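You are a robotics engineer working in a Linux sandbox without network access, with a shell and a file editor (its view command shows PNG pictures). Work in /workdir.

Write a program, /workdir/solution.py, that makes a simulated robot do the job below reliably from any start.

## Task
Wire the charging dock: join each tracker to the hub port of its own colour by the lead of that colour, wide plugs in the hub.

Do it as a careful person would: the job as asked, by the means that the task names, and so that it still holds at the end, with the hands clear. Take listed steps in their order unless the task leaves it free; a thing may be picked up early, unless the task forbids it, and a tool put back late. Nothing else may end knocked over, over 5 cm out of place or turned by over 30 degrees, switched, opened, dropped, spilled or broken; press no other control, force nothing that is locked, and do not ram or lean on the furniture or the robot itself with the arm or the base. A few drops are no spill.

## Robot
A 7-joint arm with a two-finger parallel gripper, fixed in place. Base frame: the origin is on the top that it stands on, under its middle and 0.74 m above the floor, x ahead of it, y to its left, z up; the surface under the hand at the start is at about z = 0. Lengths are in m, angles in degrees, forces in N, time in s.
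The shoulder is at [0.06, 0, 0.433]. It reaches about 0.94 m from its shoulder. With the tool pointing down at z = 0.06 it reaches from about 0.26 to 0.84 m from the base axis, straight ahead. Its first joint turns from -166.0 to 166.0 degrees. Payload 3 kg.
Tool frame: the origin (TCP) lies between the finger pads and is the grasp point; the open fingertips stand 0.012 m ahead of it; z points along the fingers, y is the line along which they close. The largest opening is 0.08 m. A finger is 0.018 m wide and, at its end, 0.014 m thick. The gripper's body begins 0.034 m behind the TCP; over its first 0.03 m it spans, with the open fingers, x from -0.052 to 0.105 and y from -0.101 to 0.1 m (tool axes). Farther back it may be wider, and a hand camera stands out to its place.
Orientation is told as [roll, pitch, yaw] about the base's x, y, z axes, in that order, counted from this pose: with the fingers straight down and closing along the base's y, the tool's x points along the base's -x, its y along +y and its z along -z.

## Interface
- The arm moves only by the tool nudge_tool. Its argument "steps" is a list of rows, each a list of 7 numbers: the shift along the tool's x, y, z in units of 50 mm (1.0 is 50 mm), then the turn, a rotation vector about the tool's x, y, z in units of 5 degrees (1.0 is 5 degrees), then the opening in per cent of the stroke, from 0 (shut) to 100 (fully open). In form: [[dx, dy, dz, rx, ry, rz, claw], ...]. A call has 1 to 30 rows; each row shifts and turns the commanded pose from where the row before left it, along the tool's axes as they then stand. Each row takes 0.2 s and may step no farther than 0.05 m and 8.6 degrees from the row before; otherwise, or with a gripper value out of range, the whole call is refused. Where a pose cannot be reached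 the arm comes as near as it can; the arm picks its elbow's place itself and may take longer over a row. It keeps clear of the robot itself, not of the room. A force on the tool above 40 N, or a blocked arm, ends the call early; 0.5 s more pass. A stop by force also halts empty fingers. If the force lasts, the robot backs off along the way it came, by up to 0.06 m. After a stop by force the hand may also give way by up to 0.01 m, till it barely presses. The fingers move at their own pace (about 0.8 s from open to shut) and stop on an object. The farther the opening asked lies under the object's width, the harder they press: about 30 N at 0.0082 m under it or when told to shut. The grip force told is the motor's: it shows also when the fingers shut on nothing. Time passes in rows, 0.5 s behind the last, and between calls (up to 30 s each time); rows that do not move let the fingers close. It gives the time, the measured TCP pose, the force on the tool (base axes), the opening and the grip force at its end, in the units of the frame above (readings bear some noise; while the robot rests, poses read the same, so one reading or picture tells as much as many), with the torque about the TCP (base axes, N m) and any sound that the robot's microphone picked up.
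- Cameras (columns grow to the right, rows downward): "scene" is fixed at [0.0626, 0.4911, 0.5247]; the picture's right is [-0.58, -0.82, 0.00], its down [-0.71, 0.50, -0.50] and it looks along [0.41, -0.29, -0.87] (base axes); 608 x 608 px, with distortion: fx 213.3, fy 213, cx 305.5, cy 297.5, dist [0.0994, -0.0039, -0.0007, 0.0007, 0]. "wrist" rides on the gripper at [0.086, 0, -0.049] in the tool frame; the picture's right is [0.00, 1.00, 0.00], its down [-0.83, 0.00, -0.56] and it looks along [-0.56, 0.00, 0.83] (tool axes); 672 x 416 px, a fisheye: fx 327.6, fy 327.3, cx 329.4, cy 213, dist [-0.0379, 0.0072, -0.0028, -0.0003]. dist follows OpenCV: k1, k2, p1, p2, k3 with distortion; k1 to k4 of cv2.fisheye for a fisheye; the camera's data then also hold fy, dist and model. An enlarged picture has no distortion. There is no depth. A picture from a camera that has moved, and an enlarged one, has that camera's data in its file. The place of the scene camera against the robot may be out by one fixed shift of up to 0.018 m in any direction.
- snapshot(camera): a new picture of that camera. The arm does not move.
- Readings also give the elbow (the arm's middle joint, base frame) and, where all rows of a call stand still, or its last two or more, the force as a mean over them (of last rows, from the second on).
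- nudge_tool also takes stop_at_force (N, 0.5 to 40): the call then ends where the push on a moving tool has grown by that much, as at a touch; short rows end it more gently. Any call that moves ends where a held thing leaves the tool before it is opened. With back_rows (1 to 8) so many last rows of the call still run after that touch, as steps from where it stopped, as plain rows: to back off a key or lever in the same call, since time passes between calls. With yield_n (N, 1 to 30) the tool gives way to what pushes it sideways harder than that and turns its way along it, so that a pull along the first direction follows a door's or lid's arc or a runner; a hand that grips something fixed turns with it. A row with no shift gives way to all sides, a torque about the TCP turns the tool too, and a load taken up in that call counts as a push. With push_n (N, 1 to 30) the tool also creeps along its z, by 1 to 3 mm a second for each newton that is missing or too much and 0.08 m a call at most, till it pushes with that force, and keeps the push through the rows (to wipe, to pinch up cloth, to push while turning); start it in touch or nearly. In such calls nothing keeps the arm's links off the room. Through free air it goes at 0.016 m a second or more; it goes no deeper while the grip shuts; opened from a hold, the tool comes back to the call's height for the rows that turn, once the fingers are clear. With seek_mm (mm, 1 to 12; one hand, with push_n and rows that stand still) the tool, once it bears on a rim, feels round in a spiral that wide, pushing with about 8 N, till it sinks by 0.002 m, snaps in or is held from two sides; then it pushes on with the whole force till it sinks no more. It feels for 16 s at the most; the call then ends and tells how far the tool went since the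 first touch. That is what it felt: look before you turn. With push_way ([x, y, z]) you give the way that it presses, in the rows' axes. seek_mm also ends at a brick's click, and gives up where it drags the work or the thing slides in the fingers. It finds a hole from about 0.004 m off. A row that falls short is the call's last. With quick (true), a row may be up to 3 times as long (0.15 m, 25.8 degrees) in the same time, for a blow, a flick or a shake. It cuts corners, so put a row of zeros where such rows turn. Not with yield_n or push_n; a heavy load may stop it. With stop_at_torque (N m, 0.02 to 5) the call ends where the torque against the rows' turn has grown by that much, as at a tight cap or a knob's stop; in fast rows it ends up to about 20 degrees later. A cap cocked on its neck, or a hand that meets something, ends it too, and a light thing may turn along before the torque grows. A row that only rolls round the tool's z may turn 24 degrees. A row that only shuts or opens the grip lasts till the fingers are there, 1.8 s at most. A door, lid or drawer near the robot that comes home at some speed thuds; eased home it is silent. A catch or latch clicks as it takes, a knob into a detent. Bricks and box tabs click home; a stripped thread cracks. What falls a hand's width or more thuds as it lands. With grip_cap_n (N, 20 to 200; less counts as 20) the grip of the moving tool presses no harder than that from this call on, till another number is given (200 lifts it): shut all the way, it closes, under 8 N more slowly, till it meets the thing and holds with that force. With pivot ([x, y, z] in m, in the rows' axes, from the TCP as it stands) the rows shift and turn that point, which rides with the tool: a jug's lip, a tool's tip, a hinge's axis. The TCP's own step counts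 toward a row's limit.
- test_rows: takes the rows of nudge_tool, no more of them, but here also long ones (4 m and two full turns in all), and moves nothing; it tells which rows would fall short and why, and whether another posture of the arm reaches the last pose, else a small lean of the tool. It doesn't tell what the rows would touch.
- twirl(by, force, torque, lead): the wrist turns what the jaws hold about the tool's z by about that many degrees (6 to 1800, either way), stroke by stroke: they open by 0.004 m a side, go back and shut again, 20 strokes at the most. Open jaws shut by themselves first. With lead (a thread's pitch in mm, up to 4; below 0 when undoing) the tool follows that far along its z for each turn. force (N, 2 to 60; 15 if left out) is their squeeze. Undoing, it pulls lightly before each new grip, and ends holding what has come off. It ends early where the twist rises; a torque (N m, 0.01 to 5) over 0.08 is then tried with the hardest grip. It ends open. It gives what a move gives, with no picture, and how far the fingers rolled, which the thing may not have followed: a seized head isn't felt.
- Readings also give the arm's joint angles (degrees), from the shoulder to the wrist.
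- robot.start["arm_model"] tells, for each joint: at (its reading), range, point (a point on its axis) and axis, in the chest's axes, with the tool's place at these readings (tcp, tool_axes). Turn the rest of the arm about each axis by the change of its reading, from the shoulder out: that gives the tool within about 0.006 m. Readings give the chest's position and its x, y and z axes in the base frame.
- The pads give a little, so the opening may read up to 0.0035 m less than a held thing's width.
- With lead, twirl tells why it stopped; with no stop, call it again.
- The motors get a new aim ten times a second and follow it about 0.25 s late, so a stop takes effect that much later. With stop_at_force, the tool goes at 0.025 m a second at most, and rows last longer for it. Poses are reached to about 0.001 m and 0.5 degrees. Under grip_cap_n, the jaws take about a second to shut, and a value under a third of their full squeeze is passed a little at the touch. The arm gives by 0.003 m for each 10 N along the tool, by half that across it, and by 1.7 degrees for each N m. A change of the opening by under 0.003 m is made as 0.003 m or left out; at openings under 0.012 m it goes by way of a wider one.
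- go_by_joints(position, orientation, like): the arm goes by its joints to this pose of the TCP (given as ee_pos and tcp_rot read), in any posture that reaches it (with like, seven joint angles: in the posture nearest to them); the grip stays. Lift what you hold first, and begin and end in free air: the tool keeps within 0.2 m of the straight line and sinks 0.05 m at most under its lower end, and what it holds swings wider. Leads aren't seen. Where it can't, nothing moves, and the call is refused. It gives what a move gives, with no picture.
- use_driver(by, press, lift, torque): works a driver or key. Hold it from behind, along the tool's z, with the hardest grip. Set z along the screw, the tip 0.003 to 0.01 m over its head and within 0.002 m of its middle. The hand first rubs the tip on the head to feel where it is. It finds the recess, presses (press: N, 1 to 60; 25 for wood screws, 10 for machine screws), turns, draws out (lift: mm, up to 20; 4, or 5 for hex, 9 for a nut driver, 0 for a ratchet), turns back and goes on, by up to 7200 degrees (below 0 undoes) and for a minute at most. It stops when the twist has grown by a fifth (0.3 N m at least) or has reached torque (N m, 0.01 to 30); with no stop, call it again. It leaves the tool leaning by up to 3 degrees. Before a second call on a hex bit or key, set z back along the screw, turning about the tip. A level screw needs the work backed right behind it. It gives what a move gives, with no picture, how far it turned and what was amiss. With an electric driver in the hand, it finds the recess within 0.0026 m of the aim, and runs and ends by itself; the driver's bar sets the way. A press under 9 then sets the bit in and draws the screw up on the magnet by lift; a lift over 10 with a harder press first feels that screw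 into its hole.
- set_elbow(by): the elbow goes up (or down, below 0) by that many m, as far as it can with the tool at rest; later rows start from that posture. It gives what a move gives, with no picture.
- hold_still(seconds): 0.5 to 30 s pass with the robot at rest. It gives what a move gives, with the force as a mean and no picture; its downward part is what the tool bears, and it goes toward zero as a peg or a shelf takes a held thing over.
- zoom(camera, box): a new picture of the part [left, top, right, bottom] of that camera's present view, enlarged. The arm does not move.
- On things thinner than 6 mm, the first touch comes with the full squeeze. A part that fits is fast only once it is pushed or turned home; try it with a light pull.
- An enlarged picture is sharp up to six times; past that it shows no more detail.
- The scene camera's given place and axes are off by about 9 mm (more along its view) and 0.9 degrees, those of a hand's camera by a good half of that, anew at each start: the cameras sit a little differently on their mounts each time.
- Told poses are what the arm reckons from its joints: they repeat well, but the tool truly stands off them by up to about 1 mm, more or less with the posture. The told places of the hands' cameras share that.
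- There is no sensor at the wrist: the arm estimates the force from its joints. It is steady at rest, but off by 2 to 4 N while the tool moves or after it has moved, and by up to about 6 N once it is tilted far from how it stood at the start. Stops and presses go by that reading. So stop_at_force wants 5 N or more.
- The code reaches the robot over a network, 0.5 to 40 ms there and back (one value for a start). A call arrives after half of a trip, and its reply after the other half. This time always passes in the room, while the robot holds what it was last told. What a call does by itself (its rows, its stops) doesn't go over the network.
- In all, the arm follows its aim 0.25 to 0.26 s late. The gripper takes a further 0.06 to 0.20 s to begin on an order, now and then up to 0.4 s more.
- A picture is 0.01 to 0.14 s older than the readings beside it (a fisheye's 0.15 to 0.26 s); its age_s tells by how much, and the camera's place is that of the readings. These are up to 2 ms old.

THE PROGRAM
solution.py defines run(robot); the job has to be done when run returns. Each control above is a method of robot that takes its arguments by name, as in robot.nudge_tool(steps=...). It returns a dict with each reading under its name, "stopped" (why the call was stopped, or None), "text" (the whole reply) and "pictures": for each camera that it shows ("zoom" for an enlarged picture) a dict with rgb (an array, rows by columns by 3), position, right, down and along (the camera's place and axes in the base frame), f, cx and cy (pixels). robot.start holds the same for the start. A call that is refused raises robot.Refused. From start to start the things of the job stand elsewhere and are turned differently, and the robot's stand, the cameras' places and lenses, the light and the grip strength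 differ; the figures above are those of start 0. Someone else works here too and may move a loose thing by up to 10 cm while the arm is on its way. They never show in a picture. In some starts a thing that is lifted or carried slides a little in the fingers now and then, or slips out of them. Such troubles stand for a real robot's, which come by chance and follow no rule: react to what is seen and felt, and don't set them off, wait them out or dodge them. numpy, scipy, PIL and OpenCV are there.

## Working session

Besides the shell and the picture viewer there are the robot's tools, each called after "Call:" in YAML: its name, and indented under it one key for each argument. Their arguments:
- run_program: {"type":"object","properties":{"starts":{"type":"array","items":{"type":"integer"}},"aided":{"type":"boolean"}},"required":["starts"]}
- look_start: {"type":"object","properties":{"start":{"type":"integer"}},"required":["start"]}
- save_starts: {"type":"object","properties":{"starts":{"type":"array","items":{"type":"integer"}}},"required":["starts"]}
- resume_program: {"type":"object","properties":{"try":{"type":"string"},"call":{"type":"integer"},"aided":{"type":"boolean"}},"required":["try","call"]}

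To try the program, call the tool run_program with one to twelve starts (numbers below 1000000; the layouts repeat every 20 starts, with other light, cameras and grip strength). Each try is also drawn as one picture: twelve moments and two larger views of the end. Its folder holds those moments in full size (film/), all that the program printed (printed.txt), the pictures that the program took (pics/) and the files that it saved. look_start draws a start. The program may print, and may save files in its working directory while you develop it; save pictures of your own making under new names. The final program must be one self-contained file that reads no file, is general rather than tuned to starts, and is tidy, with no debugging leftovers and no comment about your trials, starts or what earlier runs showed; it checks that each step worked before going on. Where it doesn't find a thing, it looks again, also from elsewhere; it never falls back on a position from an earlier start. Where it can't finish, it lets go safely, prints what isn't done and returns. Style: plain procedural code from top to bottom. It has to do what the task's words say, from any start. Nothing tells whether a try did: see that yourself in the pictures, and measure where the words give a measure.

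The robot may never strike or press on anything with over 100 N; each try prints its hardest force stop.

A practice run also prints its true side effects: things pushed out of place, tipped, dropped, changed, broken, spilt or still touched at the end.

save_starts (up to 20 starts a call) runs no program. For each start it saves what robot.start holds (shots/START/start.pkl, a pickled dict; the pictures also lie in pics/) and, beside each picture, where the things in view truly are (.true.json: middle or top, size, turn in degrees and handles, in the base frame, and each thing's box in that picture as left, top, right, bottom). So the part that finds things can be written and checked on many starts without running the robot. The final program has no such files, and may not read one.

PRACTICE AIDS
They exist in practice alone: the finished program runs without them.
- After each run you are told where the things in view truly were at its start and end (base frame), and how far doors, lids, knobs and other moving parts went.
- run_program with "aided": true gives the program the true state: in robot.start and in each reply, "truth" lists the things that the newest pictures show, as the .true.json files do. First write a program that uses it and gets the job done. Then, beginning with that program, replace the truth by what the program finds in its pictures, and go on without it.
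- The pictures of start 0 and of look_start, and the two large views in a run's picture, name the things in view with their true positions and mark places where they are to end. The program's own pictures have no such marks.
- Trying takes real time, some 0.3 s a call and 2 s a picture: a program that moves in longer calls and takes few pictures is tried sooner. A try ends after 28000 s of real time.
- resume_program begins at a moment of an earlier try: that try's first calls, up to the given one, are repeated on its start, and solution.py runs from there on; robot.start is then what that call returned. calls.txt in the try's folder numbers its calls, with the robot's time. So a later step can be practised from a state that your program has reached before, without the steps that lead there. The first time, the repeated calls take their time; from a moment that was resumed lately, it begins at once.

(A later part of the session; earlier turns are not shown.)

```bash
cd /workdir; for d in runs/030_start161 runs/031_start161; do echo $d; grep -v '^  #' $d/trace.txt | cut -c1-170 | head -90; done
```

```text
runs/030_start161
>  true [ 53. 153.  11.] 78 [-0.002, 0.023] tip [189.3 184.  174.5] w 0.026 [0.5, 0.5, -1.3] 
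===== 0.87 [ 54.  151.7] 92 True
> held true [ 53. 152.  10.] 83 [-0.001, 0.021] tip [ 58.7 151.6   4.4] w 0.0083 [1.7, 0.2, 0.6] 
>  true [  4. 172.   9.] 89 [0.0, 0.017] tip [ -2.9 172.7  77.3] w 0.0262 [1.3, 0.0, -0.6] 
===== 0.76 [  4.6 172.5] 77 True
--- side 1 roll 25 gap 0.016 e -0.001 draw 0.013 0.004
> down true [  5. 172.   8.] 90 [0.0, 0.017] tip [  2.8 165.7  13.3] w 0.0163 [1.3, 0.0, -0.5] stopped in row 8: the force on
> mid true [  6. 176.   9.] 90 [0.0, 0.018] tip [  4.8 173.4  12.1] w 0.0165 [0.4, 0.3, 1.7] 
> low true [  6. 177.   9.] 90 [0.0, 0.018] tip [  5.4 176.   10.3] w 0.0165 [0.5, -2.3, 4.0] 
> half true [  7. 180.   8.] 90 [0.0, 0.017] tip [  6.5 179.5   8.9] w 0.017 [0.4, -3.4, 12.3] 
> level true [  8. 182.   7.] 90 [0.0, 0.015] tip [  7.2 182.2   7.8] w 0.0173 [-2.3, -5.3, 19.9] 
> shut true [  7. 174.   8.] 90 [0.0, 0.016] tip [  2.2 178.4  16.3] w 0.0003 [1.0, -0.9, 8.6] stopped in row 1: the force on
>  true [  7. 174.   9.] 88 [0.0, 0.017] tip [-13.8 166.4 102.3] w 0.0262 [0.0, 0.7, 0.2] 
===== 0.77 [  7.1 173.9] 80 True
--- side -1 roll 25 gap 0.016 e -0.001 draw 0.013 0.004
> down true [  7. 174.   8.] 90 [0.0, 0.016] tip [  8.4 182.5  12.6] w 0.0165 [0.0, 0.4, 2.3] stopped in row 8: the force on
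> mid true [  6. 170.   9.] 90 [0.0, 0.018] tip [  7.1 175.1  12.9] w 0.0168 [0.9, 0.9, 7.8] 
> low true [  6. 168.   8.] 90 [0.0, 0.017] tip [  5.7 169.2   9.9] w 0.0163 [1.3, -1.5, 4.7] 
> half true [  6. 168.   7.] 89 [0.0, 0.013] tip [  5.4 167.5   5.2] w 0.0163 [1.2, 0.5, 3.3] 
> level true [  6. 165.   8.] 73 [-0.003, 0.019] tip [  4.8 165.2   0.6] w 0.0152 [0.3, 0.1, 3.3] 
> shut true [  6. 165.   8.] 73 [-0.003, 0.019] tip [  4.8 165.2   0.6] w 0.0152 [0.5, 0.1, 3.1] 
>  true [  8. 168.   8.] 90 [0.0, 0.016] tip [  3.3 165.7  77.8] w 0.0262 [2.0, 0.5, -1.3] 
===== 0.78 [  8.1 167.1] 81 True
--- side 1 roll 25 gap 0.0145 e -0.001 draw 0.012 0.004
> down true [  8. 168.   8.] 90 [0.0, 0.016] tip [  6.1 160.   13.5] w 0.0143 [-1.4, 3.5, 1.3] stopped in row 8: the force on
> mid true [  9. 172.   9.] 90 [0.0, 0.018] tip [  8.4 168.   13.2] w 0.0145 [0.0, 0.8, 5.5] 
> low true [  9. 175.   9.] 90 [0.0, 0.017] tip [  9.2 173.3  11.5] w 0.0147 [1.0, 2.2, 5.8] 
> half true [ 10. 177.   7.] 90 [0.0, 0.015] tip [  9.7 175.9   9.9] w 0.015 [-2.1, -1.1, 12.1] 
> level true [ 10. 179.   6.] 90 [0.0, 0.012] tip [ 10.3 178.2   8.4] w 0.015 [-0.6, -2.0, 19.8] 
> shut true [ 12. 150.   8.] 89 [0.0, 0.017] tip [ 11.  180.7   9.9] w 0.0 [0.3, 0.4, 2.3] stopped in row 1: the force on
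>  true [ 12. 150.   9.] 88 [0.0, 0.017] tip [  9.1 182.1  80.2] w 0.026 [1.1, -0.2, -0.4] 
===== 0.78 [ 11.4 148.5] 68 True
--- side -1 roll 25 gap 0.0145 e -0.001 draw 0.012 0.004
> down true [ 12. 150.   8.] 90 [0.0, 0.016] tip [ 15.7 156.2  13.2] w 0.014 [0.7, 0.3, 2.9] stopped in row 8: the force on
> mid true [ 10. 146.   9.] 90 [0.0, 0.018] tip [ 12.7 148.2  13.3] w 0.0145 [0.5, -1.1, 7.1] 
> low true [ 10. 144.   8.] 90 [0.0, 0.017] tip [ 11.1 144.5  11. ] w 0.0147 [-1.0, -2.2, 8.6] 
> half true [  9. 143.   7.] 90 [0.0, 0.015] tip [ 10.3 142.9   9.8] w 0.0152 [-1.3, -2.9, 15.7] 
> level true [  9. 142.   6.] 90 [0.0, 0.012] tip [ 10.  141.6   8.5] w 0.0152 [-1.7, -4.4, 21.0] 
> shut true [  9. 141.   5.] 90 [0.0, 0.009] tip [  9.6 140.7   3.5] w 0.0147 [1.8, -4.1, 10.3] 
>  true [ 10. 144.  10.] 88 [0.0, 0.019] tip [  6.7 141.5  77.4] w 0.0257 [-0.2, -1.4, 0.2] 
===== 0.8 [ 10.4 144.5] 71 False
--- side 1 roll 28 gap 0.016 e -0.002 draw 0.012 0.005
runs/031_start161
>  true [ 53. 153.  11.] 78 [-0.002, 0.023] tip [189.3 184.  174.5] w 0.026 [0.5, 0.5, -1.3] 
===== 0.86 [ 54.  151.5] 92 True
> held true [ 53. 150.  14.] 82 [0.003, 0.025] tip [ 58.9 149.9   3.9] w 0.009 [0.9, -0.3, 3.0] 
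>  true [  5. 170.   9.] 88 [0.0, 0.018] tip [ -3.1 171.7  78.5] w 0.026 [2.2, 0.4, -1.3] 
===== 0.78 [  5.1 170.2] 77 True
--- side 1 roll 26 gap 0.017 e -0.001 draw 0.013 0.006
> down true [  5. 170.   8.] 90 [0.0, 0.016] tip [  4.  162.2  13.1] w 0.017 [1.7, 0.8, -0.1] stopped in row 8: the force on
> low true [  6. 174.   9.] 90 [0.0, 0.018] tip [  7.  173.2  10.4] w 0.017 [0.8, -2.4, 4.9] 
> half true [  7. 173.   8.] 90 [0.0, 0.017] tip [  7.9 173.6   9.9] w 0.017 [1.0, 0.5, 0.3] stopped in row 2: the force on
> level true [  7. 173.   8.] 90 [0.0, 0.017] tip [  7.9 173.6   9.9] w 0.017 [1.0, 0.5, 0.3] stopped in row 2: the force on
>  true [  7. 173.   8.] 90 [0.0, 0.017] tip [  6.  174.4  79.2] w 0.026 [2.1, -0.3, -1.1] 
===== 0.76 [  7.4 173.3] 78 True
--- side -1 roll 26 gap 0.017 e -0.001 draw 0.013 0.006
> down true [  7. 173.   8.] 90 [0.0, 0.017] tip [  9.2 182.4  12.5] w 0.017 [0.5, 0.2, 2.5] stopped in row 8: the force on
> low true [  6. 166.   9.] 90 [0.0, 0.018] tip [  6.8 168.9  10.8] w 0.0175 [-0.4, -2.0, 5.9] 
> half true [  7. 168.   7.] 90 [0.0, 0.015] tip [  6.3 167.    5.4] w 0.0173 [3.3, 3.2, 2.5] 
> level true [  7. 166.  10.] 77 [-0.002, 0.022] tip [  5.4 165.    2.4] w 0.0175 [1.0, 0.1, -0.3] stopped in row 3: the force on
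>  true [  7. 168.   8.] 90 [0.0, 0.016] tip [  2.9 165.3  77.8] w 0.0265 [1.1, 0.7, -0.7] 
===== 0.78 [  6.9 167.3] 79 True
--- side 1 roll 26 gap 0.0175 e -0.001 draw 0.016 0.005
> down true [  7. 168.   8.] 90 [0.0, 0.016] tip [  5.6 159.6  12.9] w 0.0175 [1.5, 1.6, 0.5] stopped in row 8: the force on
> low true [  8. 171.   8.] 90 [0.0, 0.016] tip [  8.8 172.9  10.7] w 0.0173 [-0.5, -1.8, 3.0] stopped in row 10: the force o
> half true [  8. 172.   8.] 90 [0.0, 0.016] tip [  9.  174.6   6.6] w 0.0175 [0.1, -0.7, 1.3] stopped in row 3: the force on
> level true [  8. 172.   8.] 90 [0.0, 0.016] tip [  9.  174.6   6.6] w 0.0175 [0.1, -0.7, 1.3] stopped in row 3: the force on
>  true [  8. 172.   8.] 90 [0.0, 0.016] tip [  7.4 174.4  78.9] w 0.0265 [1.0, -1.4, -1.0] 
===== 0.78 [  8.1 172. ] 82 True
--- side -1 roll 26 gap 0.0175 e -0.001 draw 0.016 0.005
> down true [  8. 172.   8.] 90 [0.0, 0.016] tip [ 10.1 182.4  12.5] w 0.0175 [-0.2, 0.5, 0.8] stopped in row 8: the force on
> low true [  7. 168.   8.] 90 [0.0, 0.016] tip [  7.8 166.6  10.4] w 0.0175 [1.8, 3.0, 5.2] 
> half true [  7. 168.   8.] 90 [0.0, 0.016] tip [  7.  163.3   5.4] w 0.0175 [0.5, 2.6, 3.7] 
> level true [  7. 165.   8.] 90 [0.0, 0.016] tip [  6.1 160.8   0.7] w 0.0175 [0.6, 1.0, 3.5] 
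> SHUT true [  6. 161.   8.] 90 [0.0, 0.016] tip [  5.8 160.6   0.6] w 0.0083 [-0.4, -1.0, 3.1] 
>  true [  7. 161.   8.] 90 [0.0, 0.016] tip [  4.3 160.3  77.3] w 0.0262 [1.0, -0.6, -1.0] 
===== 0.78 [  6.6 160.2] 78 True
--- side 1 roll 23 gap 0.017 e -0.002 draw 0.016 0.005
> down true [  7. 161.   8.] 90 [0.0, 0.016] tip [  4.7 151.9  13.4] w 0.0173 [1.4, 2.7, 1.4] stopped in row 8: the force on
> low true [  8. 167.   9.] 90 [0.0, 0.018] tip [  9.  163.1  12. ] w 0.0177 [1.8, -7.5, 12.4] 
> half true [  8. 163.   8.] 90 [0.0, 0.016] tip [  9.1 163.2   8.9] w 0.0173 [0.4, -2.2, 5.7] stopped in row 3: the force on
> level true [  8. 163.   8.] 90 [0.0, 0.016] tip [  9.1 163.2   8.9] w 0.0173 [0.4, -2.2, 5.7] stopped in row 3: the force on
>  true [  8. 163.   8.] 90 [0.0, 0.016] tip [  5.4 164.3  77. ] w 0.0262 [1.9, 0.6, -1.7] 
===== 0.78 [  7.4 162.1] 76 True
--- side -1 roll 23 gap 0.017 e -0.002 draw 0.016 0.005
> down true [  8. 163.   8.] 90 [0.0, 0.016] tip [ 10.3 171.9  13. ] w 0.0173 [0.6, 1.3, 2.0] stopped in row 8: the force on
> low true [  7. 158.   9.] 90 [0.0, 0.018] tip [  7.2 157.8   9.6] w 0.0175 [-0.1, 2.3, 7.3] 
> half true [  6. 156.   8.] 88 [0.0, 0.016] tip [  5.9 154.9   5.8] w 0.0173 [2.2, -0.8, 0.5] stopped in row 3: the force on
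> level true [  6. 156.   8.] 88 [0.0, 0.016] tip [  5.9 154.9   5.8] w 0.0173 [2.2, -0.8, 0.5] stopped in row 3: the force on
>  true [  6. 159.   8.] 90 [0.0, 0.016] tip [  3.9 155.2  78.1] w 0.0262 [1.0, -0.6, -1.0] 
===== 0.77 [  5.3 158. ] 75 True
--- side 1 roll 28 gap 0.017 e -0.001 draw 0.012 0.008
> down true [  6. 159.   8.] 90 [0.0, 0.016] tip [  3.  150.9  25. ] w 0.0173 [2.8, 1.5, 1.5] stopped in row 7: the force on
> low true [  6. 159.   8.] 90 [0.0, 0.016] tip [  5.8 159.9  13.2] w 0.0173 [-2.0, -3.1, 12.5] 
> half true [  6. 161.   8.] 90 [0.0, 0.016] tip [  7.3 164.3   8.2] w 0.0177 [-1.5, -5.3, 14.9] 
> level true [  6. 164.   8.] 90 [0.0, 0.016] tip [  8.4 167.6   2.9] w 0.018 [0.4, -7.0, 9.3] 
>  true [  6. 164.   8.] 90 [0.0, 0.016] tip [  5.8 165.8  76.9] w 0.0265 [0.9, 0.8, -1.8] 
===== 0.79 [  5.8 162.5] 76 True
--- side -1 roll 28 gap 0.017 e -0.001 draw 0.012 0.008
> down true [  6. 164.   8.] 90 [0.0, 0.016] tip [  7.9 170.6  13. ] w 0.0165 [0.5, 0.8, 0.7] stopped in row 8: the force on
> low true [  4. 158.   9.] 90 [0.0, 0.018] tip [  5.1 159.8  11.1] w 0.0168 [1.1, 1.8, 4.6] 
> half true [  3. 155.   7.] 90 [0.0, 0.014] tip [  3.5 154.7   5.9] w 0.0168 [1.0, 1.1, 5.4] 
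> level true [  4. 153.  10.] 67 [-0.003, 0.023] tip [  3.1 153.    3.3] w 0.0165 [2.5, 3.8, 6.5] 
```

```bash
cd /workdir; cat src/c_dock.py
```

```text
# ---------------------------------------------------------------- the dock

def colour_patches(view):
    """Compact coloured patches, as if they lay level with the hub's top: (colour, middle, area)."""
    hue, strength = hue_and_strength(balanced(view["rgb"]))
    patches = []
    for colour in HUES:
        mask = near_hue(hue, colour) & (strength > 0.25) & (view["rgb"].max(2) > 50)
        for outline in cv2.findContours(mask.astype(np.uint8), cv2.RETR_EXTERNAL, cv2.CHAIN_APPROX_SIMPLE)[0]:
            if cv2.contourArea(outline) < 12:
                continue
            flat = (on_level(view, outline[:, 0], HUB_TOP)[:, :2] * 1000).astype(np.float32)
            middle, sides, _ = cv2.minAreaRect(flat)
            area = cv2.contourArea(flat)
            if 13 < min(sides) and max(sides) < 52 and area > 0.6 * sides[0] * sides[1]:
                patches.append((colour, np.r_[np.array(middle) / 1000, HUB_TOP], area / 1e6))
    return patches


def find_hub(view):
    """The row of five labels on the hub's top: its middle, its direction and the colours along it."""
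    patches = colour_patches(view)
    labels = [p for p in patches if 0.00022 < p[2] < 0.0008]
    best = None
    for row in itertools.product(*[[p for p in labels if p[0] == colour] for colour in HUES]):
        points = np.array([p[1] for p in row])
        if np.ptp(points, axis=0).max() > 5 * HUB_PITCH:
            continue
        along = np.linalg.svd(points - points.mean(0))[2][0]
        slots = np.round((points @ along - (points @ along).min()) / HUB_PITCH).astype(int)
        if len(set(slots)) < 4 or slots.max() > 4:
            continue
        first = (points - np.outer(slots * HUB_PITCH, along)).mean(0)
        misfit = np.abs(points - first - np.outer(slots * HUB_PITCH, along)).max()
        free = [s for s in range(slots.max() - 4, 5) if s not in slots]
        shades = [sample(view["rgb"], project(view, first + along * s * HUB_PITCH)).min() for s in free]
        slots = np.r_[slots, free[int(np.argmax(shades))]]
        if misfit < 0.006 and (best is None or misfit < best[0]):
            best = (misfit, first + along * slots.mean() * HUB_PITCH, along, [COLOURS[i] for i in np.argsort(slots)])
    if best is None:
        return None
    _, middle, along, order = best
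    # The trackers' discs stand behind the line of the labels, which tells the front from the back.
    out = np.cross(UP, along)
    behind = [(place - middle) @ out for _, place, area in patches
              if area > 0.0009 and 0.09 < abs((place - middle) @ along) < 0.3 and 0.006 < abs((place - middle) @ out) < 0.035]
    if not behind:
        return None
    if np.median(behind) > 0:
        along, order = -along, order[::-1]
    return {"middle": middle, "yaw": np.arctan2(along[1], along[0]), "order": order}


def hub_again(view, hub):
    """The hub's place anew, from three or more labels that agree on how far it stands from the known place. None without them."""
    labels = [((hub["order"].index(colour) - 2) * HUB_PITCH, place) for colour, place, area in colour_patches(view) if area < 0.0009]
    middles = [place - x * heading(hub["yaw"]) for x, place in labels]
    groups = [[label for label, other in zip(labels, middles) if np.linalg.norm(other - middle) < 0.008]
              for middle in middles if np.linalg.norm(middle - hub["middle"]) < 0.05]
    group = max(groups, key=len, default=[])
    if len({x for x, _ in group}) < 3:
        return None
    along, middle = np.polyfit([x for x, _ in group], [place for _, place in group], 1)
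    return dict(hub, middle=middle, yaw=np.arctan2(along[1], along[0]))


def dock_points(pose, local):
    """Points of the dock's frame in the base frame; pose is the hub's front foot and the dock's yaw."""
    return np.asarray(local) @ spin(UP * pose[3]).T + pose[:3]


def rim_corners(x, kind):
    w, h = np.array(RIMS[kind]) / 2
    return [[x - w, 0, PORT_Z - h], [x + w, 0, PORT_Z - h], [x + w, 0, PORT_Z + h], [x - w, 0, PORT_Z + h]]


def hub_outlines():
    """The rectangles printed on the hub, as (corners, is a thin line, lies on the top)."""
    outlines = []
    for x in np.arange(-2, 3) * HUB_PITCH:
        a, b = x - LABEL_WIDTH / 2, x + LABEL_WIDTH / 2
        (y0, y1), (z0, z1) = TOP_LABEL_Y, FRONT_LABEL_Z
        outlines.append(([[a, y0, HUB_TOP], [b, y0, HUB_TOP], [b, y1, HUB_TOP], [a, y1, HUB_TOP]], False, True))
        outlines.append(([[a, 0, z0], [b, 0, z0], [b, 0, z1], [a, 0, z1]], False, False))
        outlines.append((rim_corners(x, "wide"), True, False))
    return outlines


def outline_marks(view, pose, outlines, reach):
    """Where the rectangles' sides show, within reach pixels: (points on the dock, pixels, normals)."""
    corners = np.array([o[0] for o in outlines])
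    sides = np.roll(corners, -1, 1) - corners
    local = (corners[:, :, None] + sides[:, :, None] * np.array([[0.25], [0.5], [0.75]])).reshape(-1, 3)
    thin, on_top = (np.repeat([o[i] for o in outlines], 12) for i in (1, 2))
    pixels = project(view, dock_points(pose, local))
    along = unit(project(view, dock_points(pose, local + np.repeat(sides.reshape(-1, 3), 3, 0) * 0.01)) - pixels)
    outward = pixels - project(view, dock_points(pose, np.repeat(corners.mean(1), 12, 0)))
    normals = along[:, ::-1] * [1, -1]
    half = (outward * normals).sum(1)
    normals *= np.sign(half)[:, None]
    steps = np.arange(-reach - 1, reach + 1.1, 0.25)
    probes = pixels[:, None, None] + normals[:, None, None] * steps[:, None, None] \
        + along[:, None, None] * np.arange(-2, 3)[:, None]
    shade = sample(cv2.GaussianBlur(view["rgb"].max(2).astype(np.float32), (0, 0), 0.8), probes).mean(2)
    score = np.where(thin[:, None], 4 * shade[:, 4:-4] - 2 * (shade[:, 8:] + shade[:, :-8]), shade[:, :-8] - shade[:, 8:])
    steps, peak = steps[4:-4], score.argmax(1)
    weights = np.maximum(score - 0.6 * score.max(1)[:, None], 0) * (np.abs(steps - steps[peak][:, None]) < 2)
    found = pixels + normals * ((weights * steps).sum(1) / (weights.sum(1) + 1e-9))[:, None]
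    facing = unit(view["centre"] - dock_points(pose, local)) @ heading(pose[3] + np.pi / 2)
    good = (score.max(1) > 8) & (peak > 0) & (peak < len(steps) - 1) & in_picture(view, pixels, 8) \
        & (on_top | (facing > 0.4)) & (np.abs(half) > 2)
    return local[good], found[good], normals[good]


def fit_mount(views, marks, mount, pose):
    """The camera's mount and the dock's pose that agree best with the marks of all views."""
    def misfit(x):
        parts = [((project(mounted(view, x[:7]), dock_points(x[7:], local)) - found) * normals).sum(1)
                 for view, (local, found, normals) in zip(views, marks)]
        return np.concatenate(parts + [x[:7] / 0.01])
    fit = least_squares(misfit, np.r_[mount, pose], loss="soft_l1", f_scale=0.5, x_scale=0.001, max_nfev=25)
    return fit.x[:7], fit.x[7:], np.median(np.abs(fit.fun))


def rim_offset(view, pose, x, kind):
    """How well a port's rim shows near its place on the face, and how far it stands off that place."""
    grid = np.stack(np.meshgrid(np.arange(-60, 61), np.arange(-45, 46)), -1) * 0.0002
    local = np.stack([x + grid[..., 0], 0 * grid[..., 0], PORT_Z + grid[..., 1]], -1)
    pixels = project(view, dock_points(pose, local))
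    if not in_picture(view, pixels).all():
        return 0.0, np.zeros(3)
    face = sample(view["rgb"].min(2).astype(np.float32), pixels)
    w, h = np.array(RIMS[kind]) / 2
    edge = np.maximum(np.abs(grid[..., 0]) - w, np.abs(grid[..., 1]) - h)[15:-15, 15:-15]
    score = cv2.matchTemplate(face - cv2.GaussianBlur(face, (0, 0), 8),
                              np.exp(-(edge / 0.0005) ** 2).astype(np.float32), cv2.TM_CCOEFF_NORMED)
    row, column = ndimage.center_of_mass(np.maximum(score - 0.8 * score.max(), 0) + 1e-9)
    return float(score.max()), np.array([column - 15, 0, row - 15]) * 0.0002


def disc_colours(view, pose, x):
    """How much the disc of the tracker at x looks like each colour, by its front part, which the plate never hides."""
    front = np.array([[x + a, b, HUB_TOP] for a in np.linspace(-0.006, 0.006, 9) for b in np.linspace(-0.016, -0.012, 5)])
    shade = sample(balanced(view["rgb"]), project(view, dock_points(pose, front))).mean(0)
    hue, strength = (layer[0, 0] for layer in hue_and_strength(shade[None, None]))
    return [min(strength, 0.4) * (2 * np.cos(np.radians(hue - own)) - 1) for own in HUES.values()] + [0.2 - min(strength, 0.4)]


def most_colourful(views):
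    """The place within the arm's reach round which the pictures show most of all the leads' colours."""
    places = np.stack(np.meshgrid(*2 * [np.arange(-200, 201) * 0.004], 0.03), -1)[:, :, 0]
    shown = np.zeros((len(HUES), *places.shape[:2]), np.float32)
    for view in views:
        hue, strength = hue_and_strength(balanced(view["rgb"]))
        pixels = project(view, places)
        seen = in_picture(view, pixels) & (unit(places - view["centre"]) @ view["axes"][:, 2] > 0.45)
        shown += [sample(np.float32(near_hue(hue, colour) & (strength > 0.4)), pixels) * seen for colour in HUES]
    scores = np.prod([np.minimum(cv2.GaussianBlur(layer, (0, 0), 20), 0.03) + 1e-4 for layer in shown], 0)
    reach = np.linalg.norm(places, axis=-1)
    return places.reshape(-1, 3)[np.argmax(scores * (reach > 0.35) * (reach < 0.62))]


def search_hub(arm, afresh):
    """The hub as the first pictures show it, else, or when asked afresh, from above the coloured things and round them."""
    views = [make_view(arm["robot"].start["pictures"][camera]) for camera in ("wrist", "scene")]
    hub = None if afresh else find_hub(views[0]) or find_hub(views[1])
    for count in range(7):
        if hub:
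            break
        place = most_colourful(views)
        way = heading(np.arctan2(place[1], place[0]) - 2.4)
        camera_to(arm, above(place, 0.35) + 0.03 * min(count, 3) * heading(2.4 * count), way, 34)
        views.append(look(arm))
        hub = find_hub(views[-1]) or find_hub(look(arm, 416))
    return hub


def measure_dock(arm, hub):
    """Calibrate the hand's camera on the hub, take up the dock's frame and give each port's x. None where that fails."""
    views, marks = [], []
    for turn, slant, aside in ((-0.7, 30, 0), (0, -15, 0), (0.7, 35, 0), (0, 45, -0.06), (0, 45, 0.06)):
        way = heading(hub["yaw"] - np.pi / 2 + turn)
        back = UP * np.cos(np.radians(slant)) - way * np.sin(np.radians(slant))
        camera_to(arm, hub["middle"] + heading(hub["yaw"]) * aside + 0.19 * back, way, max(14, slant + 16))
        view = look(arm, 400 if aside else 340, (330, 150))
        seen = hub_again(view, hub)
        if seen:
            hub = seen
            local = np.array([[x * HUB_PITCH, np.mean(TOP_LABEL_Y), HUB_TOP] for x in (-2, 0, 2)])
            pose = np.r_[hub["middle"] - dock_points(np.r_[0, 0, 0, hub["yaw"]], local[1]), hub["yaw"]]
            views.append(view)
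            marks.append((np.repeat(local, 2, 0), np.repeat(project(view, dock_points(pose, local)), 2, 0),
                          np.tile(np.eye(2), (3, 1))))
    if len(views) < 4:
        return None
    outlines = hub_outlines()
    mount, pose, error = fit_mount(views, marks, np.zeros(7), pose)
    for reach, chosen in ((10, outlines[::3]), (7, outlines[::3]), (5, outlines[::3]), (3, outlines), (2, outlines)):
        marks = [outline_marks(mounted(view, mount), pose, chosen, reach) for view in views]
        mount, pose, error = fit_mount(views, marks, mount, pose)
    print("calibration", np.round(mount * 1000, 2), np.round(pose * 1000, 2), round(error, 2), [len(m[0]) for m in marks])  #dbg
    way = heading(pose[3] - np.pi / 2)
    for x in (0.2, -0.2):
        camera_to(arm, dock_points(pose, [x, 0.12, 0.185]), way, 58)
        views.append(look(arm, 360, (330, 150)))
    places = [side * (FIRST_TRACKER + k * TRACKER_PITCH) for side in (-1, 1) for k in range(3)]
    scores = [rim_offset(mounted(views[-2 if x > 0 else -1], mount), pose, x, "narrow")[0] for x in places]
    print("rims", np.round(scores, 2))  #dbg
    if error > 0.7 or sorted(scores)[-5] < 0.4:
        return None
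    places = [places[i] for i in np.argsort(scores)[-5:]]
    outlines += [(rim_corners(x, "narrow"), True, False) for x in places]
    for reach in (4, 3, 2):
        marks = [outline_marks(mounted(view, mount), pose, outlines, reach) for view in views]
        mount, pose, error = fit_mount(views, marks, mount, pose)
    print("calibration", np.round(mount * 1000, 2), np.round(pose * 1000, 2), round(error, 2), [len(m[0]) for m in marks])  #dbg
    matches = np.array([disc_colours(mounted(views[-2 if x > 0 else -1], mount), pose, x) for x in places])
    trackers, colours = linear_sum_assignment(-matches)
    print("discs", places, matches.round(2).tolist())  #dbg
    if matches[trackers, colours].min() < -0.1:
        return None
    ports = {(colour, "wide"): (k - 2) * HUB_PITCH for k, colour in enumerate(hub["order"])}
    ports.update({(COLOURS[colour], "narrow"): places[tracker] for tracker, colour in zip(trackers, colours)})
    arm["mount"] = mount
    work_from(arm, pose[:3], spin(UP * pose[3]))
    return ports
```

```bash
cd /workdir; for d in runs/02[2345]_*; do n=$(basename $d); echo "$n $(grep '^=====' $d/trace.txt | awk '{k=substr($2,1,1) substr($3,1,1); e=($(NF-1)=="True")?"*":""; if ($4=="proud") e="p"; printf "%s%s ", k, e}')"; done | cut -c1-260
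```

```text
022_start100 gn gw yw yn bw bn bn rn rw ww ww wn wn* wn* wn wn 
022_start102 gn gw rw rw rw rn yw yn* yn* yn* rn* rn rn rn rn bw bn ww wn rn* rn rn rn rn rn rn rn rn rn 
022_start107 gn gw yn yw bw bw bn rn rw ww wn 
022_start109 gn gw yn yw bw bw bn* bn bn bn bn rn rw ww wn wn wn wn wn wn gn* gn gn 
022_start114 gn gw yw yn* yn* yn yn bw bn rn rn yn* rn rn rn rn* rw ww wn wn rn rn rn rn rn* rn rn* rn* yn 
022_start115 gn gw yw ywp yn bw bn bn rn rw ww ww wwp wn 
022_start116 gn gw yw yn bw bw bw bw bw bw bn rn rw ww wn wn wn wn bw bw bw bw bw bw bw bw bw bw bw bw 
022_start117 gn gw yn yw bw bn rn* rn rn rw ww wn* wn* ww ww ww wn 
022_start118 gn gw gwp gwp gwp yw yn* yn* rw rn rnp rnp rnp bw bn ww wn wnp wnp wnp gnp 
023_start120 gn gw yn yw bw bn bn* gnp bn bw rn rw ww wn wn wn 
023_start122 gn gw yw yn yw rw rn wn ww ww ww bw bw gnp bw wn wn bn bn bn* bn* bn* bn* bn* bn* bn* bn* bn* bn* bn* bn* bn* bn* bn* bn* bn* bn* 
023_start128 gn gw yw yw yn rn rn rw bw bn ww ww wn* wn* wn wn wn wn wn wn wn* wn wn* wn wn wn wn wn wn wn wn 
023_start130 gn gw yn yw bw bn rn rw ww gn ww ww wn 
023_start131 gn gw yw yw yn bw bn rn rw ww ww ww wn 
023_start133 gn gw yn yw rn rw bw bn wn ww ww 
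023_start134 gn gw yw yn yw bw bn rn rn rw ww wn wn 
023_start135 gn gw gwp gwp gwp yw yn bw bn rn rw wn ww ww gnp 
023_start136 gn gw yw yn bw bw bw bw bn rn rw ww wn wn wn 
023_start138 gn gw yw yn* yn* rw rn bw bw bn ww wn 
024_start140 gn gw yn yw bw bn bn rn rw ww ww wn wn 
024_start142 gn gnp gw yw yn yw rw rn bw bn ww wn wn 
024_start145 gn gw gw yn gw yw* bw bn rn rw rw ww wn rw rw rw 
024_start148 gn gw yw yw yn rw rn bw bn ww ww ww ww wn wn wnp gnp ww 
024_start149 gn gw yn yw bn bw bw rn rw ww ww wn 
024_start154 gn gw rn yw yn yw rw rn bw bn bn ww wn wn 
024_start155 gn gw yn yw bw bn rn rw ww wn 
024_start156 gn gw yn yw bw bw bw bw bw bw bn rn rw ww wn wn wn* wn bn bn bw* bw* bw* bw* bw* bw* bw* bw* bw* bw* bw* bw* bw* bw* bw* bw* bw* bw* bw* bw 
024_start157 gn gw yn yw bw bn bn bn rn rw ww ww ww ww wn ynp wn 
024_start158 gn gw yn yw rw rn bw bn ww wn 
025_start161 gn gw yn yw bn* bw bn rn rw ww wn ww ww ww ww ww 
025_start162 gn gnp gw yw yn yw rw rn bw bn ww wn wn wn wn wn 
025_start163 gn gw gw gw yn gw gw yw bw bn bn* bn rn rw ww wn wn gnp 
025_start164 yn yw gn gw gw gw bw bn rn rw ww wn wn ww ww ww ynp 
025_start166 gn gw yn yw yn yn yn yn yn bw bn rn rw rn rn rn* ww wn wn 
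025_start167 gn gw yn yw bw bw bn bn rn rw ww wn wn wn 
025_start168 gn gw gwp yw yw yn rw rn bw bn ww ww ww wn gnp 
025_start169 gn bw gw yn yw bw bn bn rn rw ww ww wn wn wn 
025_start172 gn gw yn yw bw bn rn rnp rnp rn rn rn rn* rw ww wn ynp ynp yn 
025_start173 gn gw yn yw rn rw bw bn ww ww ww wn ww wnp ww ww 
025_start176 gn gn bw gw yn yw yw bn bw bwp rn rw ww wn wn 
025_start179 yw yw yn gn gw bw bw bn rn rw ww wn wn ww ww ww ww ww ww ww 
```

```bash
cd /workdir; grep -v '^  #' runs/027_start161/trace.txt | cut -c1-150 | head -120
```

```text
{('green', 'wide'): -0.058, ('red', 'wide'): -0.029, ('yellow', 'wide'): 0, ('white', 'wide'): 0.029, ('blue', 'wide'): 0.058, ('green', 'narrow'): -0
survey [('rw', 0.43, -29, 18, -3), ('rn', 0.48, 133, 18, 3), ('yw', 0.49, 189, 18, 3), ('yn', 0.45, 2, 17, -11), ('gw', 0.48, -262, 19, -1), ('gn', 0.
seat green narrow 0.74 [  0.4  -0.8   0.  -59.5   0. ]
seat white narrow 0.79 [ 0.9 -1.4  0.  -3.5  0. ]
seat blue narrow 0.66 [  0.9  -0.1   0.  -46.9   0. ]
seat blue wide 0.84 [-0.8 -0.6  0.  10.4  0. ]
seat green wide 0.93 [  0.2  -0.7   0.  -28.7   0. ]
seat red wide 0.74 [-0.2 -0.8  0.  -1.4  0. ]
seat yellow wide 0.84 [  0.5  -0.    0.  -37.5   0. ]
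seat red narrow 0.63 [-0.6 -0.4  0.  14.9  0. ]
seat yellow narrow 0.63 [-0.9  0.2  0.   6.7  0. ]
survey [('ww', 0.7, 55, 153, 91)]
===== white wide 0.96 [ 55.1 153.1] 92 True -0.29
grip rolling at -1 tilt 2 turn 0 roll -16 open 17 run-in 0 out [0. 0.] price 1.64 refused 0
take failed 10.0 0.0083
===== white wide 0.91 [ 54.6 150.5] 92 True -0.39
grip any at 20 tilt 7 turn 0 roll 0 open 15 run-in 0 out [0. 0.] price 3.37 refused 0
put down [ -5. 170.] 52
===== white wide 0.9 [  8.1 168.8] -111 True -0.36
grip rolling at -1 tilt 2 turn 0 roll 16 open 17 run-in 0 out [0. 0.] price 0.60 refused 0
take failed 10.0 0.0083
===== white wide 0.74 [  6.9 158.5] -111 True -0.25
grip rolling at -1 tilt 2 turn 0 roll -16 open 17 run-in 0 out [0. 0.] price 1.64 refused 0
take failed 9.4 0.0083
===== white wide 0.69 [ 10.5 167.3] 72 True -0.57
grip any at 0 tilt 7 turn 0 roll 0 open 15 run-in 0 out [0. 0.] price 3.27 refused 0
put down [-50. 100.] 34
===== white wide 0.78 [-57.2  89.1] 53 True 0.27
grip rolling at 1 tilt 16 turn 0 roll -16 open 17 run-in 0 out [0. 0.] price 1.92 refused 0
take failed 4.3 0.009
===== white wide 0.91 [-64.8  88.1] 47 False 0.32
grip cord at -100 tilt 7 turn -4 roll 0 open 12 run-in 0 out [-28.  64.] price 4.94 refused 0
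arch 0.94 [-1.  1.  1.]
take failed 0.4 0.0022
===== white wide 0.88 [-102.1  134.3] -93 True -0.7
grip rolling at -1 tilt 2 turn 0 roll 16 open 17 run-in 0 out [19. -1.] price 1.55 refused 0
take failed 9.6 0.0083
===== white wide 0.73 [-99.6 127.4] -95 True -0.24
grip rolling at 1 tilt 16 turn 0 roll 16 open 17 run-in 0 out [19. -2.] price 4.51 refused 0
take failed 11.9 0.0083
===== white wide 0.72 [-97.4 122.5] -99 True -0.3
grip any at 0 tilt 7 turn -15 roll 0 open 21 run-in 0 out [19. -3.] price 6.35 refused 0
put down [-35. 100.] 34
===== white wide 0.92 [-32.   95.3] -176 False 0.24
grip any at 0 tilt 7 turn -180 roll 0 open 22 run-in 0 out [0. 0.] price 4.31 refused 6
put down [-35. 100.] 34
===== white wide 0.72 [-28.4  99. ] 3 True 0.26
grip rolling at -1 tilt 2 turn 0 roll -16 open 17 run-in 0 out [0. 0.] price 0.52 refused 0
take failed 2.7 0.009
seat green narrow 0.75 [  0.3   0.2   0.  -59.3   0. ]
seat white narrow 0.81 [ 0.2 -0.2  0.  28.3  0. ]
seat blue narrow 0.69 [  1.9  -0.2   0.  -48.2   0. ]
seat blue wide 0.83 [-0.3 -0.8  0.   9.   0. ]
seat green wide 0.94 [ 0.  -0.8  0.   9.6  0. ]
seat red wide 0.76 [ 0.5 -1.1  0.  -2.2  0. ]
seat yellow wide 0.85 [  1.1  -0.2   0.  -46.4   0. ]
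seat red narrow 0.66 [-0.3 -0.2  0.  19.9  0. ]
seat yellow narrow 0.63 [-0.8  0.2  0.   4.7  0. ]
===== white wide 0.6 [-46.5  68.9] 124 False 0.12
grip any at 0 tilt 7 turn 0 roll -11 open 22 run-in 0 out [0. 0.] price 5.66 refused 0
put down [-35. 100.] 34
===== white wide 0.54 [-47.4  73.7] 143 False 0.04
grip any at 20 tilt 7 turn 0 roll -4 open 22 run-in 0 out [0. 0.] price 4.68 refused 0
put down [-50. 100.] 34
===== white wide 0.64 [-63.   78.7] 121 True 0.15
grip any at 20 tilt 7 turn 15 roll -8 open 21 run-in 0 out [0. 0.] price 4.32 refused 0
put down [-35. 100.] 34
===== white wide 0.6 [-51.6  81.1] 115 False 0.14
grip any at 20 tilt 7 turn 0 roll -8 open 22 run-in 0 out [0. 0.] price 4.35 refused 0
put down [-35. 100.] 34
===== white wide 0.79 [-46.2  84.7] 109 False 0.22
grip any at 0 tilt 7 turn -15 roll -8 open 28 run-in 0 out [0. 0.] price 4.21 refused 0
put down [-35. 100.] 34
===== white wide 0.5 [-46.9  69.6] 68 False 0.08
grip any at 10 tilt 7 turn 0 roll -8 open 22 run-in 0 out [-6.  3.] price 8.87 refused 0
take failed 0.9 0.0168
===== white wide 0.0 [-140.4  153.6] 152 False 0.0
seat green narrow 0.75 [  1.1  -0.5   0.  -72.6   0. ]
seat white narrow 0.8 [ 1.1 -1.   0.   2.2  0. ]
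seat blue narrow 0.68 [  1.1  -0.3   0.  -55.3   0. ]
seat blue wide 0.83 [-0.9 -0.7  0.  14.   0. ]
seat green wide 0.93 [-0.7 -0.6  0.  15.5  0. ]
seat red wide 0.83 [-0.2 -0.5  0.  -8.2  0. ]
seat yellow wide 0.86 [  0.4  -0.1   0.  -42.5   0. ]
seat red narrow 0.62 [-0.4 -0.3  0.  23.6  0. ]
seat yellow narrow 0.63 [-0.4  0.2  0.  10.9  0. ]
===== white wide 0.58 [-50.2  71.1] 72 False 0.12
grip any at 10 tilt 7 turn 0 roll -8 open 22 run-in 0 out [0. 0.] price 7.15 refused 0
take failed 0.5 0.0165
===== white wide 0.0 [-136.5  149.6] 134 False 0.0
===== white wide 0.61 [-50.6  71. ] 72 False 0.16
grip any at 0 tilt 7 turn 0 roll -8 open 22 run-in 0 out [0. 0.] price 10.45 refused 0
take failed 1.4 0.0168
===== white wide 0.65 [-53.7  66.3] 76 False 0.28
grip any at 10 tilt 7 turn -14 roll -11 open 28 run-in 0 out [-19.   5.] price 18.28 refused 0
take failed 18.2
===== white wide 0.56 [-55.   66.8] 75 False 0.22
grip any at 10 tilt 7 turn 0 roll -11 open 22 run-in 0 out [0. 0.] price 19.89 refused 0
take failed 18.9
===== white wide 0.0 [-142.9  152.5] 152 False 0.0
===== white wide 0.52 [-58.9  68.6] 82 False 0.12
grip any at 20 tilt 7 turn 0 roll -8 open 22 run-in 0 out [0. 0.] price 15.24 refused 0
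put down [-50. 100.] 34
===== white wide 0.65 [-55.2  86.8] 102 False 0.35
grip any at 0 tilt 7 turn -15 roll -8 open 28 run-in 0 out [0. 0.] price 4.79 refused 0
take failed 0.2 0.017
===== white wide 0.46 [-58.9  85.3] 93 False 0.08
grip any at 20 tilt 7 turn -15 roll -8 open 28 run-in 0 out [0. 0.] price 7.42 refused 0
put down [-35. 100.] 34
===== white wide 0.73 [-43.3  93.3] 105 False 0.25
grip any at 10 tilt 7 turn -15 roll -8 open 28 run-in 0 out [0. 0.] price 5.10 refused 0
put down [-35. 100.] 34
seat green narrow 0.75 [  0.8  -0.4   0.  -74.3   0. ]
seat white narrow 0.81 [ 0.2 -0.7  0.  23.5  0. ]
seat blue narrow 0.68 [  1.3  -0.4   0.  -57.9   0. ]
seat blue wide 0.82 [-0.8 -0.8  0.  20.   0. ]
seat green wide 0.95 [  0.2  -0.5   0.  -29.3   0. ]
seat red wide 0.81 [  0.1  -0.5   0.  -11.2   0. ]
seat yellow wide 0.86 [  0.6  -0.1   0.  -46.2   0. ]
seat red narrow 0.62 [-0.2 -0.3  0.  25.8  0. ]
```

```bash
cd /workdir; for d in runs/02[45]_*; do grep -A9 '^grip rolling' $d/trace.txt | grep -v 'test_rows\|zoom' | cut -c1-150 | awk -v n=$(basename $d) 'NR==1{print n} {print}' ; done | grep -v '^--' | awk '/^02[45]_/{skip=($0 ~ /156/)} !skip{print}' | head -70
```

```text
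024_start145
grip rolling at -1 tilt 2 turn 0 roll 16 open 17 run-in 0 out [0. 0.] price 0.50 refused 0
  #97 148.0 [0.4567, 0.3783, 0.0574] [-16.4, 2.0, 50.9] F [-1.0, 0.5, 1.4] w 0.0185 0.1 [46, 43, -1, 118, -40, 24, 31]  
  #98 150.5 [0.4561, 0.3788, 0.0253] [-16.4, 2.0, 51.0] F [-1.5, 1.1, 2.6] w 0.0185 0.0 [47, 48, -3, 115, -41, 22, 33]  stopped in row 9: the force on
  #99 154.2 [0.4737, 0.3645, 0.0128] [0.5, 1.7, 51.8] F [-2.1, 1.7, 3.7] w 0.016 0.2 [25, 52, 13, 114, -32, 20, 12]  
  #100 155.1 [0.4736, 0.3647, 0.0126] [0.0, 1.6, 51.8] F [-2.2, 1.0, 3.9] w 0.015 39.2 [25, 52, 12, 114, -32, 19, 12]  
  #102 159.2 [0.3733, 0.3261, 0.0902] [0.1, 1.7, 89.8] F [1.6, 0.3, -0.5] w 0.015 38.7 [20, 33, 18, 138, -44, 16, -10]  
in hand wide 0.66 [ 0.1  1.7  0.  -6.7  0. ] 0.6 [ 0.1  3.  -0.5 -2.6 25.7]
  #104 161.2 [0.3744, 0.2961, 0.0415] [0.0, 3.9, 90.3] F [0.2, 2.7, 0.9] w 0.015 39.1 [26, 39, 9, 136, -52, 12, -5]  
025_start161
grip rolling at 0 tilt 9 turn 0 roll -16 open 13 run-in 0 out [0. 0.] price 0.85 refused 0
  #99 159.0 [0.2556, 0.3409, 0.0565] [16.2, 8.7, 80.4] F [0.7, 1.0, -0.5] w 0.0135 0.0 [38, 35, 16, 142, 4, 20, -30]  
  #100 161.3 [0.2556, 0.3414, 0.0268] [16.1, 8.6, 80.4] F [2.4, 2.3, 1.6] w 0.0135 0.1 [40, 40, 14, 139, 3, 17, -30]  stopped in row 9: the force on t
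  #101 164.5 [0.2437, 0.3446, 0.0239] [15.6, 8.4, 80.2] F [1.6, -0.9, 4.0] w 0.0135 0.1 [41, 40, 15, 140, 3, 15, -28]  stopped in row 14: the force on
  #102 165.4 [0.2439, 0.3441, 0.0242] [15.6, 8.5, 80.1] F [2.2, -2.0, 6.4] w 0.0 29.6 [41, 40, 15, 140, 3, 15, -28]  
take failed 11.0 0.0
  #103 166.8 [0.2438, 0.3439, 0.0241] [15.6, 8.5, 80.1] F [2.4, -0.2, 0.5] w 0.013 0.0 [41, 40, 15, 140, 3, 15, -28]  
  #104 168.7 [0.2438, 0.3444, 0.0883] [15.5, 8.3, 80.1] F [0.5, -0.2, -0.1] w 0.026 0.1 [38, 29, 19, 145, 5, 22, -28]  
  #105 170.2 [0.2499, 0.4206, 0.1265] [0.2, 26.7, 90.1] F [1.8, 0.2, 0.8] w 0.026 0.0 [61, 31, 7, 124, -17, 52, -9]  
025_start163
grip rolling at -1 tilt 2 turn 0 roll 16 open 13 run-in 0 out [0. 0.] price 0.50 refused 0
  #196 331.8 [0.1794, 0.3757, 0.0565] [-15.9, 2.0, -40.7] F [1.5, -0.6, 0.2] w 0.013 0.1 [61, 33, 8, 141, 8, 20, 102]  
  #197 334.3 [0.1794, 0.3759, 0.0228] [-16.0, 2.0, -40.7] F [0.0, 1.1, 0.3] w 0.013 0.0 [62, 40, 8, 138, 8, 17, 101]  stopped in row 9: the force on t
  #198 337.8 [0.168, 0.3626, 0.0149] [0.1, 1.8, -40.3] F [1.9, 0.8, 11.7] w 0.0132 1.2 [69, 42, 6, 148, 13, -11, 100]  
  #199 338.9 [0.1676, 0.3622, 0.0147] [-0.3, 1.7, -40.3] F [1.2, -0.3, 11.9] w 0.0115 38.1 [69, 42, 6, 148, 14, -10, 100]  
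  #200 343.7 [0.2076, 0.2765, 0.09] [0.0, 1.8, 89.7] F [1.1, 1.4, 0.4] w 0.0115 38.1 [63, 24, -11, 161, -48, -5, 11]  
in hand narrow 0.66 [  0.3   2.6   0.  -13.6   0. ] 0.67 [  0.3  -0.7   1.7  -9.5 -28.5]
put down [-20. 120.] -17
025_start166
grip rolling at -1 tilt 2 turn 0 roll 16 open 13 run-in 0 out [ 2. 16.] price 0.88 refused 0
  #247 403.0 [0.3581, 0.3703, 0.0571] [-16.0, 1.9, 82.0] F [-1.4, 0.7, 2.1] w 0.013 0.0 [65, 39, -16, 133, -56, 6, 27]  
  #248 405.5 [0.3578, 0.3713, 0.0249] [-16.1, 1.9, 82.0] F [-1.0, -0.4, 2.6] w 0.0131 0.8 [68, 45, -18, 129, -58, 3, 30]  stopped in row 9: the force 
  #249 408.8 [0.3737, 0.3687, 0.0171] [-12.7, 2.0, 82.3] F [-0.8, -1.7, 3.5] w 0.0134 1.1 [58, 46, -12, 127, -55, 4, 23]  stopped in row 14: the force
  #250 409.5 [0.3745, 0.3689, 0.0172] [-12.7, 2.0, 82.3] F [-0.4, -0.5, 1.5] w 0.0114 38.2 [58, 46, -12, 127, -55, 4, 22]  
  #251 411.4 [0.3761, 0.3851, 0.0284] [-12.8, 2.0, 82.3] F [-0.5, -1.1, 0.1] w 0.0114 37.9 [56, 44, -8, 126, -53, 8, 20]  
  #252 414.0 [0.4431, 0.2772, 0.0905] [-0.2, 2.0, 89.9] F [-2.4, -0.8, 1.5] w 0.0114 37.9 [16, 33, 14, 136, -37, 16, -26]  
in hand narrow 0.42 [  0.2   1.7   0.  -34.4   0. ] 0.65 [  -0.1   -2.9    5.3   -6.4 -214.7]
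  #254 416.0 [0.4431, 0.2498, 0.0403] [-0.3, 16.8, 90.2] F [-1.1, 0.1, 2.0] w 0.0114 38.1 [27, 40, 5, 129, -43, 27, -17]  
025_start172
grip rolling at -1 tilt 2 turn 0 roll -16 open 13 run-in 0 out [0. 0.] price 1.48 refused 0
  #232 388.0 [0.53, 0.4446, 0.0573] [16.2, 2.1, 157.0] F [-0.1, -0.4, 0.3] w 0.0137 0.0 [27, 61, 22, 83, -34, 58, -92]  
  #233 390.6 [0.5306, 0.4446, 0.0224] [16.2, 2.1, 157.0] F [1.3, 0.0, 2.5] w 0.0137 0.4 [28, 66, 21, 79, -35, 56, -92]  stopped in row 9: the force on
  #234 394.0 [0.5235, 0.428, 0.0156] [-0.4, 1.9, 156.4] F [-1.3, 0.3, 6.1] w 0.012 13.2 [22, 60, 20, 97, -41, 29, -87]  
  #235 394.9 [0.5236, 0.4278, 0.0155] [-0.3, 1.9, 156.4] F [-3.4, -0.8, 8.1] w 0.0115 33.4 [22, 60, 20, 97, -41, 29, -87]  
  #236 398.2 [0.4925, 0.3247, 0.09] [0.3, 2.1, 90.0] F [-2.0, -2.2, 1.3] w 0.0115 32.9 [22, 38, 12, 123, -24, 22, -35]  
in hand narrow 0.62 [ -0.6   1.8   0.  -12.1   0. ] 0.58 [ -0.3  -0.9   3.   -0.2 -41.7]
  #238 400.2 [0.4927, 0.292, 0.0431] [0.2, 3.9, 90.6] F [0.2, 2.6, -3.6] w 0.0115 33.2 [24, 44, 7, 123, -28, 18, -34]  
  #239 401.8 [0.4927, 0.2858, 0.0426] [-0.1, 5.5, 90.9] F [2.2, 17.4, -5.0] w 0.0115 33.2 [25, 43, 6, 123, -29, 19, -33] snap 
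```

```bash
cd /workdir; grep -v '^  #' runs/024_start156/trace.txt | grep -n '' | sed -n '60,170p' | cut -c1-140 | grep -v 'seat '
```

```text
60:in hand wide 0.66 [0.  0.3 0.  4.4 0. ] 0.81 [  0.    0.9   0.8   1.2 124.1]
61:seek snap -0.3 [-0.0002, -0.007, 0.0005]
63:===== blue narrow 0.78 [153.4 207.4] 67 False -0.25
64:grip body at -5 tilt 14 turn 0 roll 0 open 18 run-in 0 out [-17.   7.] price 0.36 refused 0
65:in hand narrow 0.87 [ 0.2  0.2  0.  -7.   0. ] 0.78 [  0.2  -1.3   1.1  -5.9 -69.2]
66:press False True 0.0113 [-2.5, 19.8, -4.5]
67:short 1.5
68:press True False 0.0043 [-2.1, 3.9, 3.6]
70:===== red narrow 0.9 [167.6 104.4] 0 False -0.43
71:grip body at 0 tilt 14 turn 0 roll 0 open 18 run-in 0 out [0. 0.] price 0.00 refused 0
72:in hand narrow 0.86 [ 0.2 -0.6  0.  -1.   0. ] 0.79 [  0.2  -1.9   1.   -1.1 -72.6]
73:press True True 0.0113 [-0.2, 14.8, -0.5]
75:===== red wide 0.93 [227.3  98.9] 33 False 0.36
76:grip collar at -23 tilt 7 turn 0 roll 0 open 12 run-in -2 out [0. 0.] price 0.50 refused 0
77:in hand wide 0.9 [ 0.9 -1.   0.  29.7  0. ] 0.9 [  0.9  -0.1  -1.1  30.  -14.3]
78:press True True 0.0046 [-0.4, 25.6, 0.0]
80:===== white wide 0.78 [-265.    91.9] 21 False 0.45
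81:grip collar at -23 tilt 7 turn 0 roll 0 open 12 run-in -2 out [0. 0.] price 0.57 refused 0
82:in hand wide 0.97 [  0.1   0.    0.  -12.3   0. ] 0.95 [  0.1  -1.3   0.8 -17.7 -29.8]
83:in hand narrow 0.88 [ 1.8 -0.1  0.  59.1  0. ] 0.85 [   2.    -3.     1.7   45.9 -183.8]
84:press True True 0.0046 [0.7, 29.3, -0.6]
86:===== white narrow 0.83 [-221.8  108.7] -68 False -0.16
87:grip cord at -100 tilt 7 turn 9 roll 0 open 12 run-in 0 out [70. -2.] price 4.87 refused 0
88:arch 0.96 [-2. -1.  7.]
89:===== white narrow 0.75 [-140.5  138. ] -69 False -0.25
90:grip collar at -23 tilt 7 turn 0 roll 0 open 12 run-in -2 out [44. 17.] price 1.10 refused 0
91:in hand narrow 0.98 [ -0.7   2.2   0.  -49.2   0. ] 1.0 [ -0.4  -1.5   4.3 -42.6  14.3]
92:press False False 0.0051 [0.4, 5.4, 0.1]
93:short 7.5
94:in hand narrow 0.97 [ 0.3  0.8  0.  -0.3  0. ] 1.01 [  0.4   0.4   0.2   7.9 -78.7]
95:seek  -1.6 [0.0061, -0.0084, -0.0012]
96:press False True 0.0051 [1.2, 28.2, -7.5]
97:short -1.6
98:press False True 0.0041 [0.0, 9.9, -0.2]
109:survey []
110:survey [('wn', 0.41, -138, 16, -3)]
111:===== white narrow 0.42 [-168.2   15. ] -33 True -0.37
112:grip any at -12 tilt 30 turn 14 roll 4 open 21 run-in 0 out [0. 7.] price 3.95 refused 0
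113:take failed -0.2 0.0
114:===== white narrow 0.0 [-189.7   14.2] -52 False 0.0
115:grip cord at -140 tilt 20 turn 4 roll 0 open 12 run-in 0 out [21. 45.] price 11.55 refused 0
116:arch 0.39 [-0.  1. 17.]
117:take failed -0.1 0.0022
129:===== blue narrow 0.83 [-47.6 162.3] 69 False 0.4
130:grip body at 0 tilt 25 turn 0 roll 0 open 18 run-in 0 out [0. 0.] price 0.89 refused 0
131:take failed 2.4 0.0151
132:pat 6.4
142:survey [('bw', 0.7, -47, 161, 66), ('bn', 0.72, -310, 78, 33), ('wn', 0.7, -86, 48, 27)]
143:===== blue narrow 0.78 [-309.3   77.9] 29 False -0.19
144:grip collar at -23 tilt 7 turn 0 roll 0 open 12 run-in -2 out [0. 0.] price 1.33 refused 0
145:in hand wide 0.24 [-0.5  2.9  0.   6.5  0. ] 0.55 [   0.     3.6   -2.6  -12.4 -382.2]
146:in hand narrow 0.68 [ 0.6  4.1  0.  35.9  0. ] 0.95 [   0.7   -0.9    3.5   28.1 -170.5]
147:seek  3.8 [0.0013, -0.0003, 0.0018]
148:press True True 0.0043 [0.6, 32.7, 1.0]
150:===== blue wide 0.64 [-34.2 157.8] 24 True -0.2
151:grip rolling at -1 tilt 2 turn 0 roll 16 open 17 run-in 0 out [0. 0.] price 1.30 refused 0
152:take failed 9.2 0.0084
153:===== blue wide 0.71 [-23.5 159.7] 32 True -0.13
154:grip rolling at 0 tilt 9 turn 0 roll -16 open 17 run-in 0 out [0. 0.] price 2.00 refused 0
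155:take failed 10.3 0.0084
156:===== blue wide 0.76 [-30.4 155.5] 32 True -0.15
157:grip any at 10 tilt 7 turn -14 roll 0 open 21 run-in 0 out [0. 0.] price 3.58 refused 0
158:put down [-20. 100.] 17
159:===== blue wide 0.72 [-17.7 101.2] 12 True -0.3
160:grip rolling at 0 tilt 9 turn 0 roll -16 open 17 run-in 0 out [0. 0.] price 0.94 refused 0
161:take failed 10.2 0.0165
162:===== blue wide 0.75 [-11.9 102.8] 10 True -0.32
163:grip rolling at 1 tilt 16 turn 0 roll 16 open 17 run-in 0 out [0. 0.] price 2.34 refused 0
164:take failed 11.2 0.0081
165:===== blue wide 0.66 [  2.5 105. ] 12 True -0.2
166:grip cord at -16 tilt 7 turn 32 roll 0 open 12 run-in 0 out [-21.  56.] price 3.64 refused 0
167:arch 0.95 [-0. -0. 11.]
168:put down [-50. 100.] 0
169:===== blue wide 0.76 [-21.6 110.9] 9 True -0.18
170:grip rolling at 0 tilt 9 turn 0 roll 16 open 17 run-in 0 out [0. 0.] price 1.44 refused 0
```

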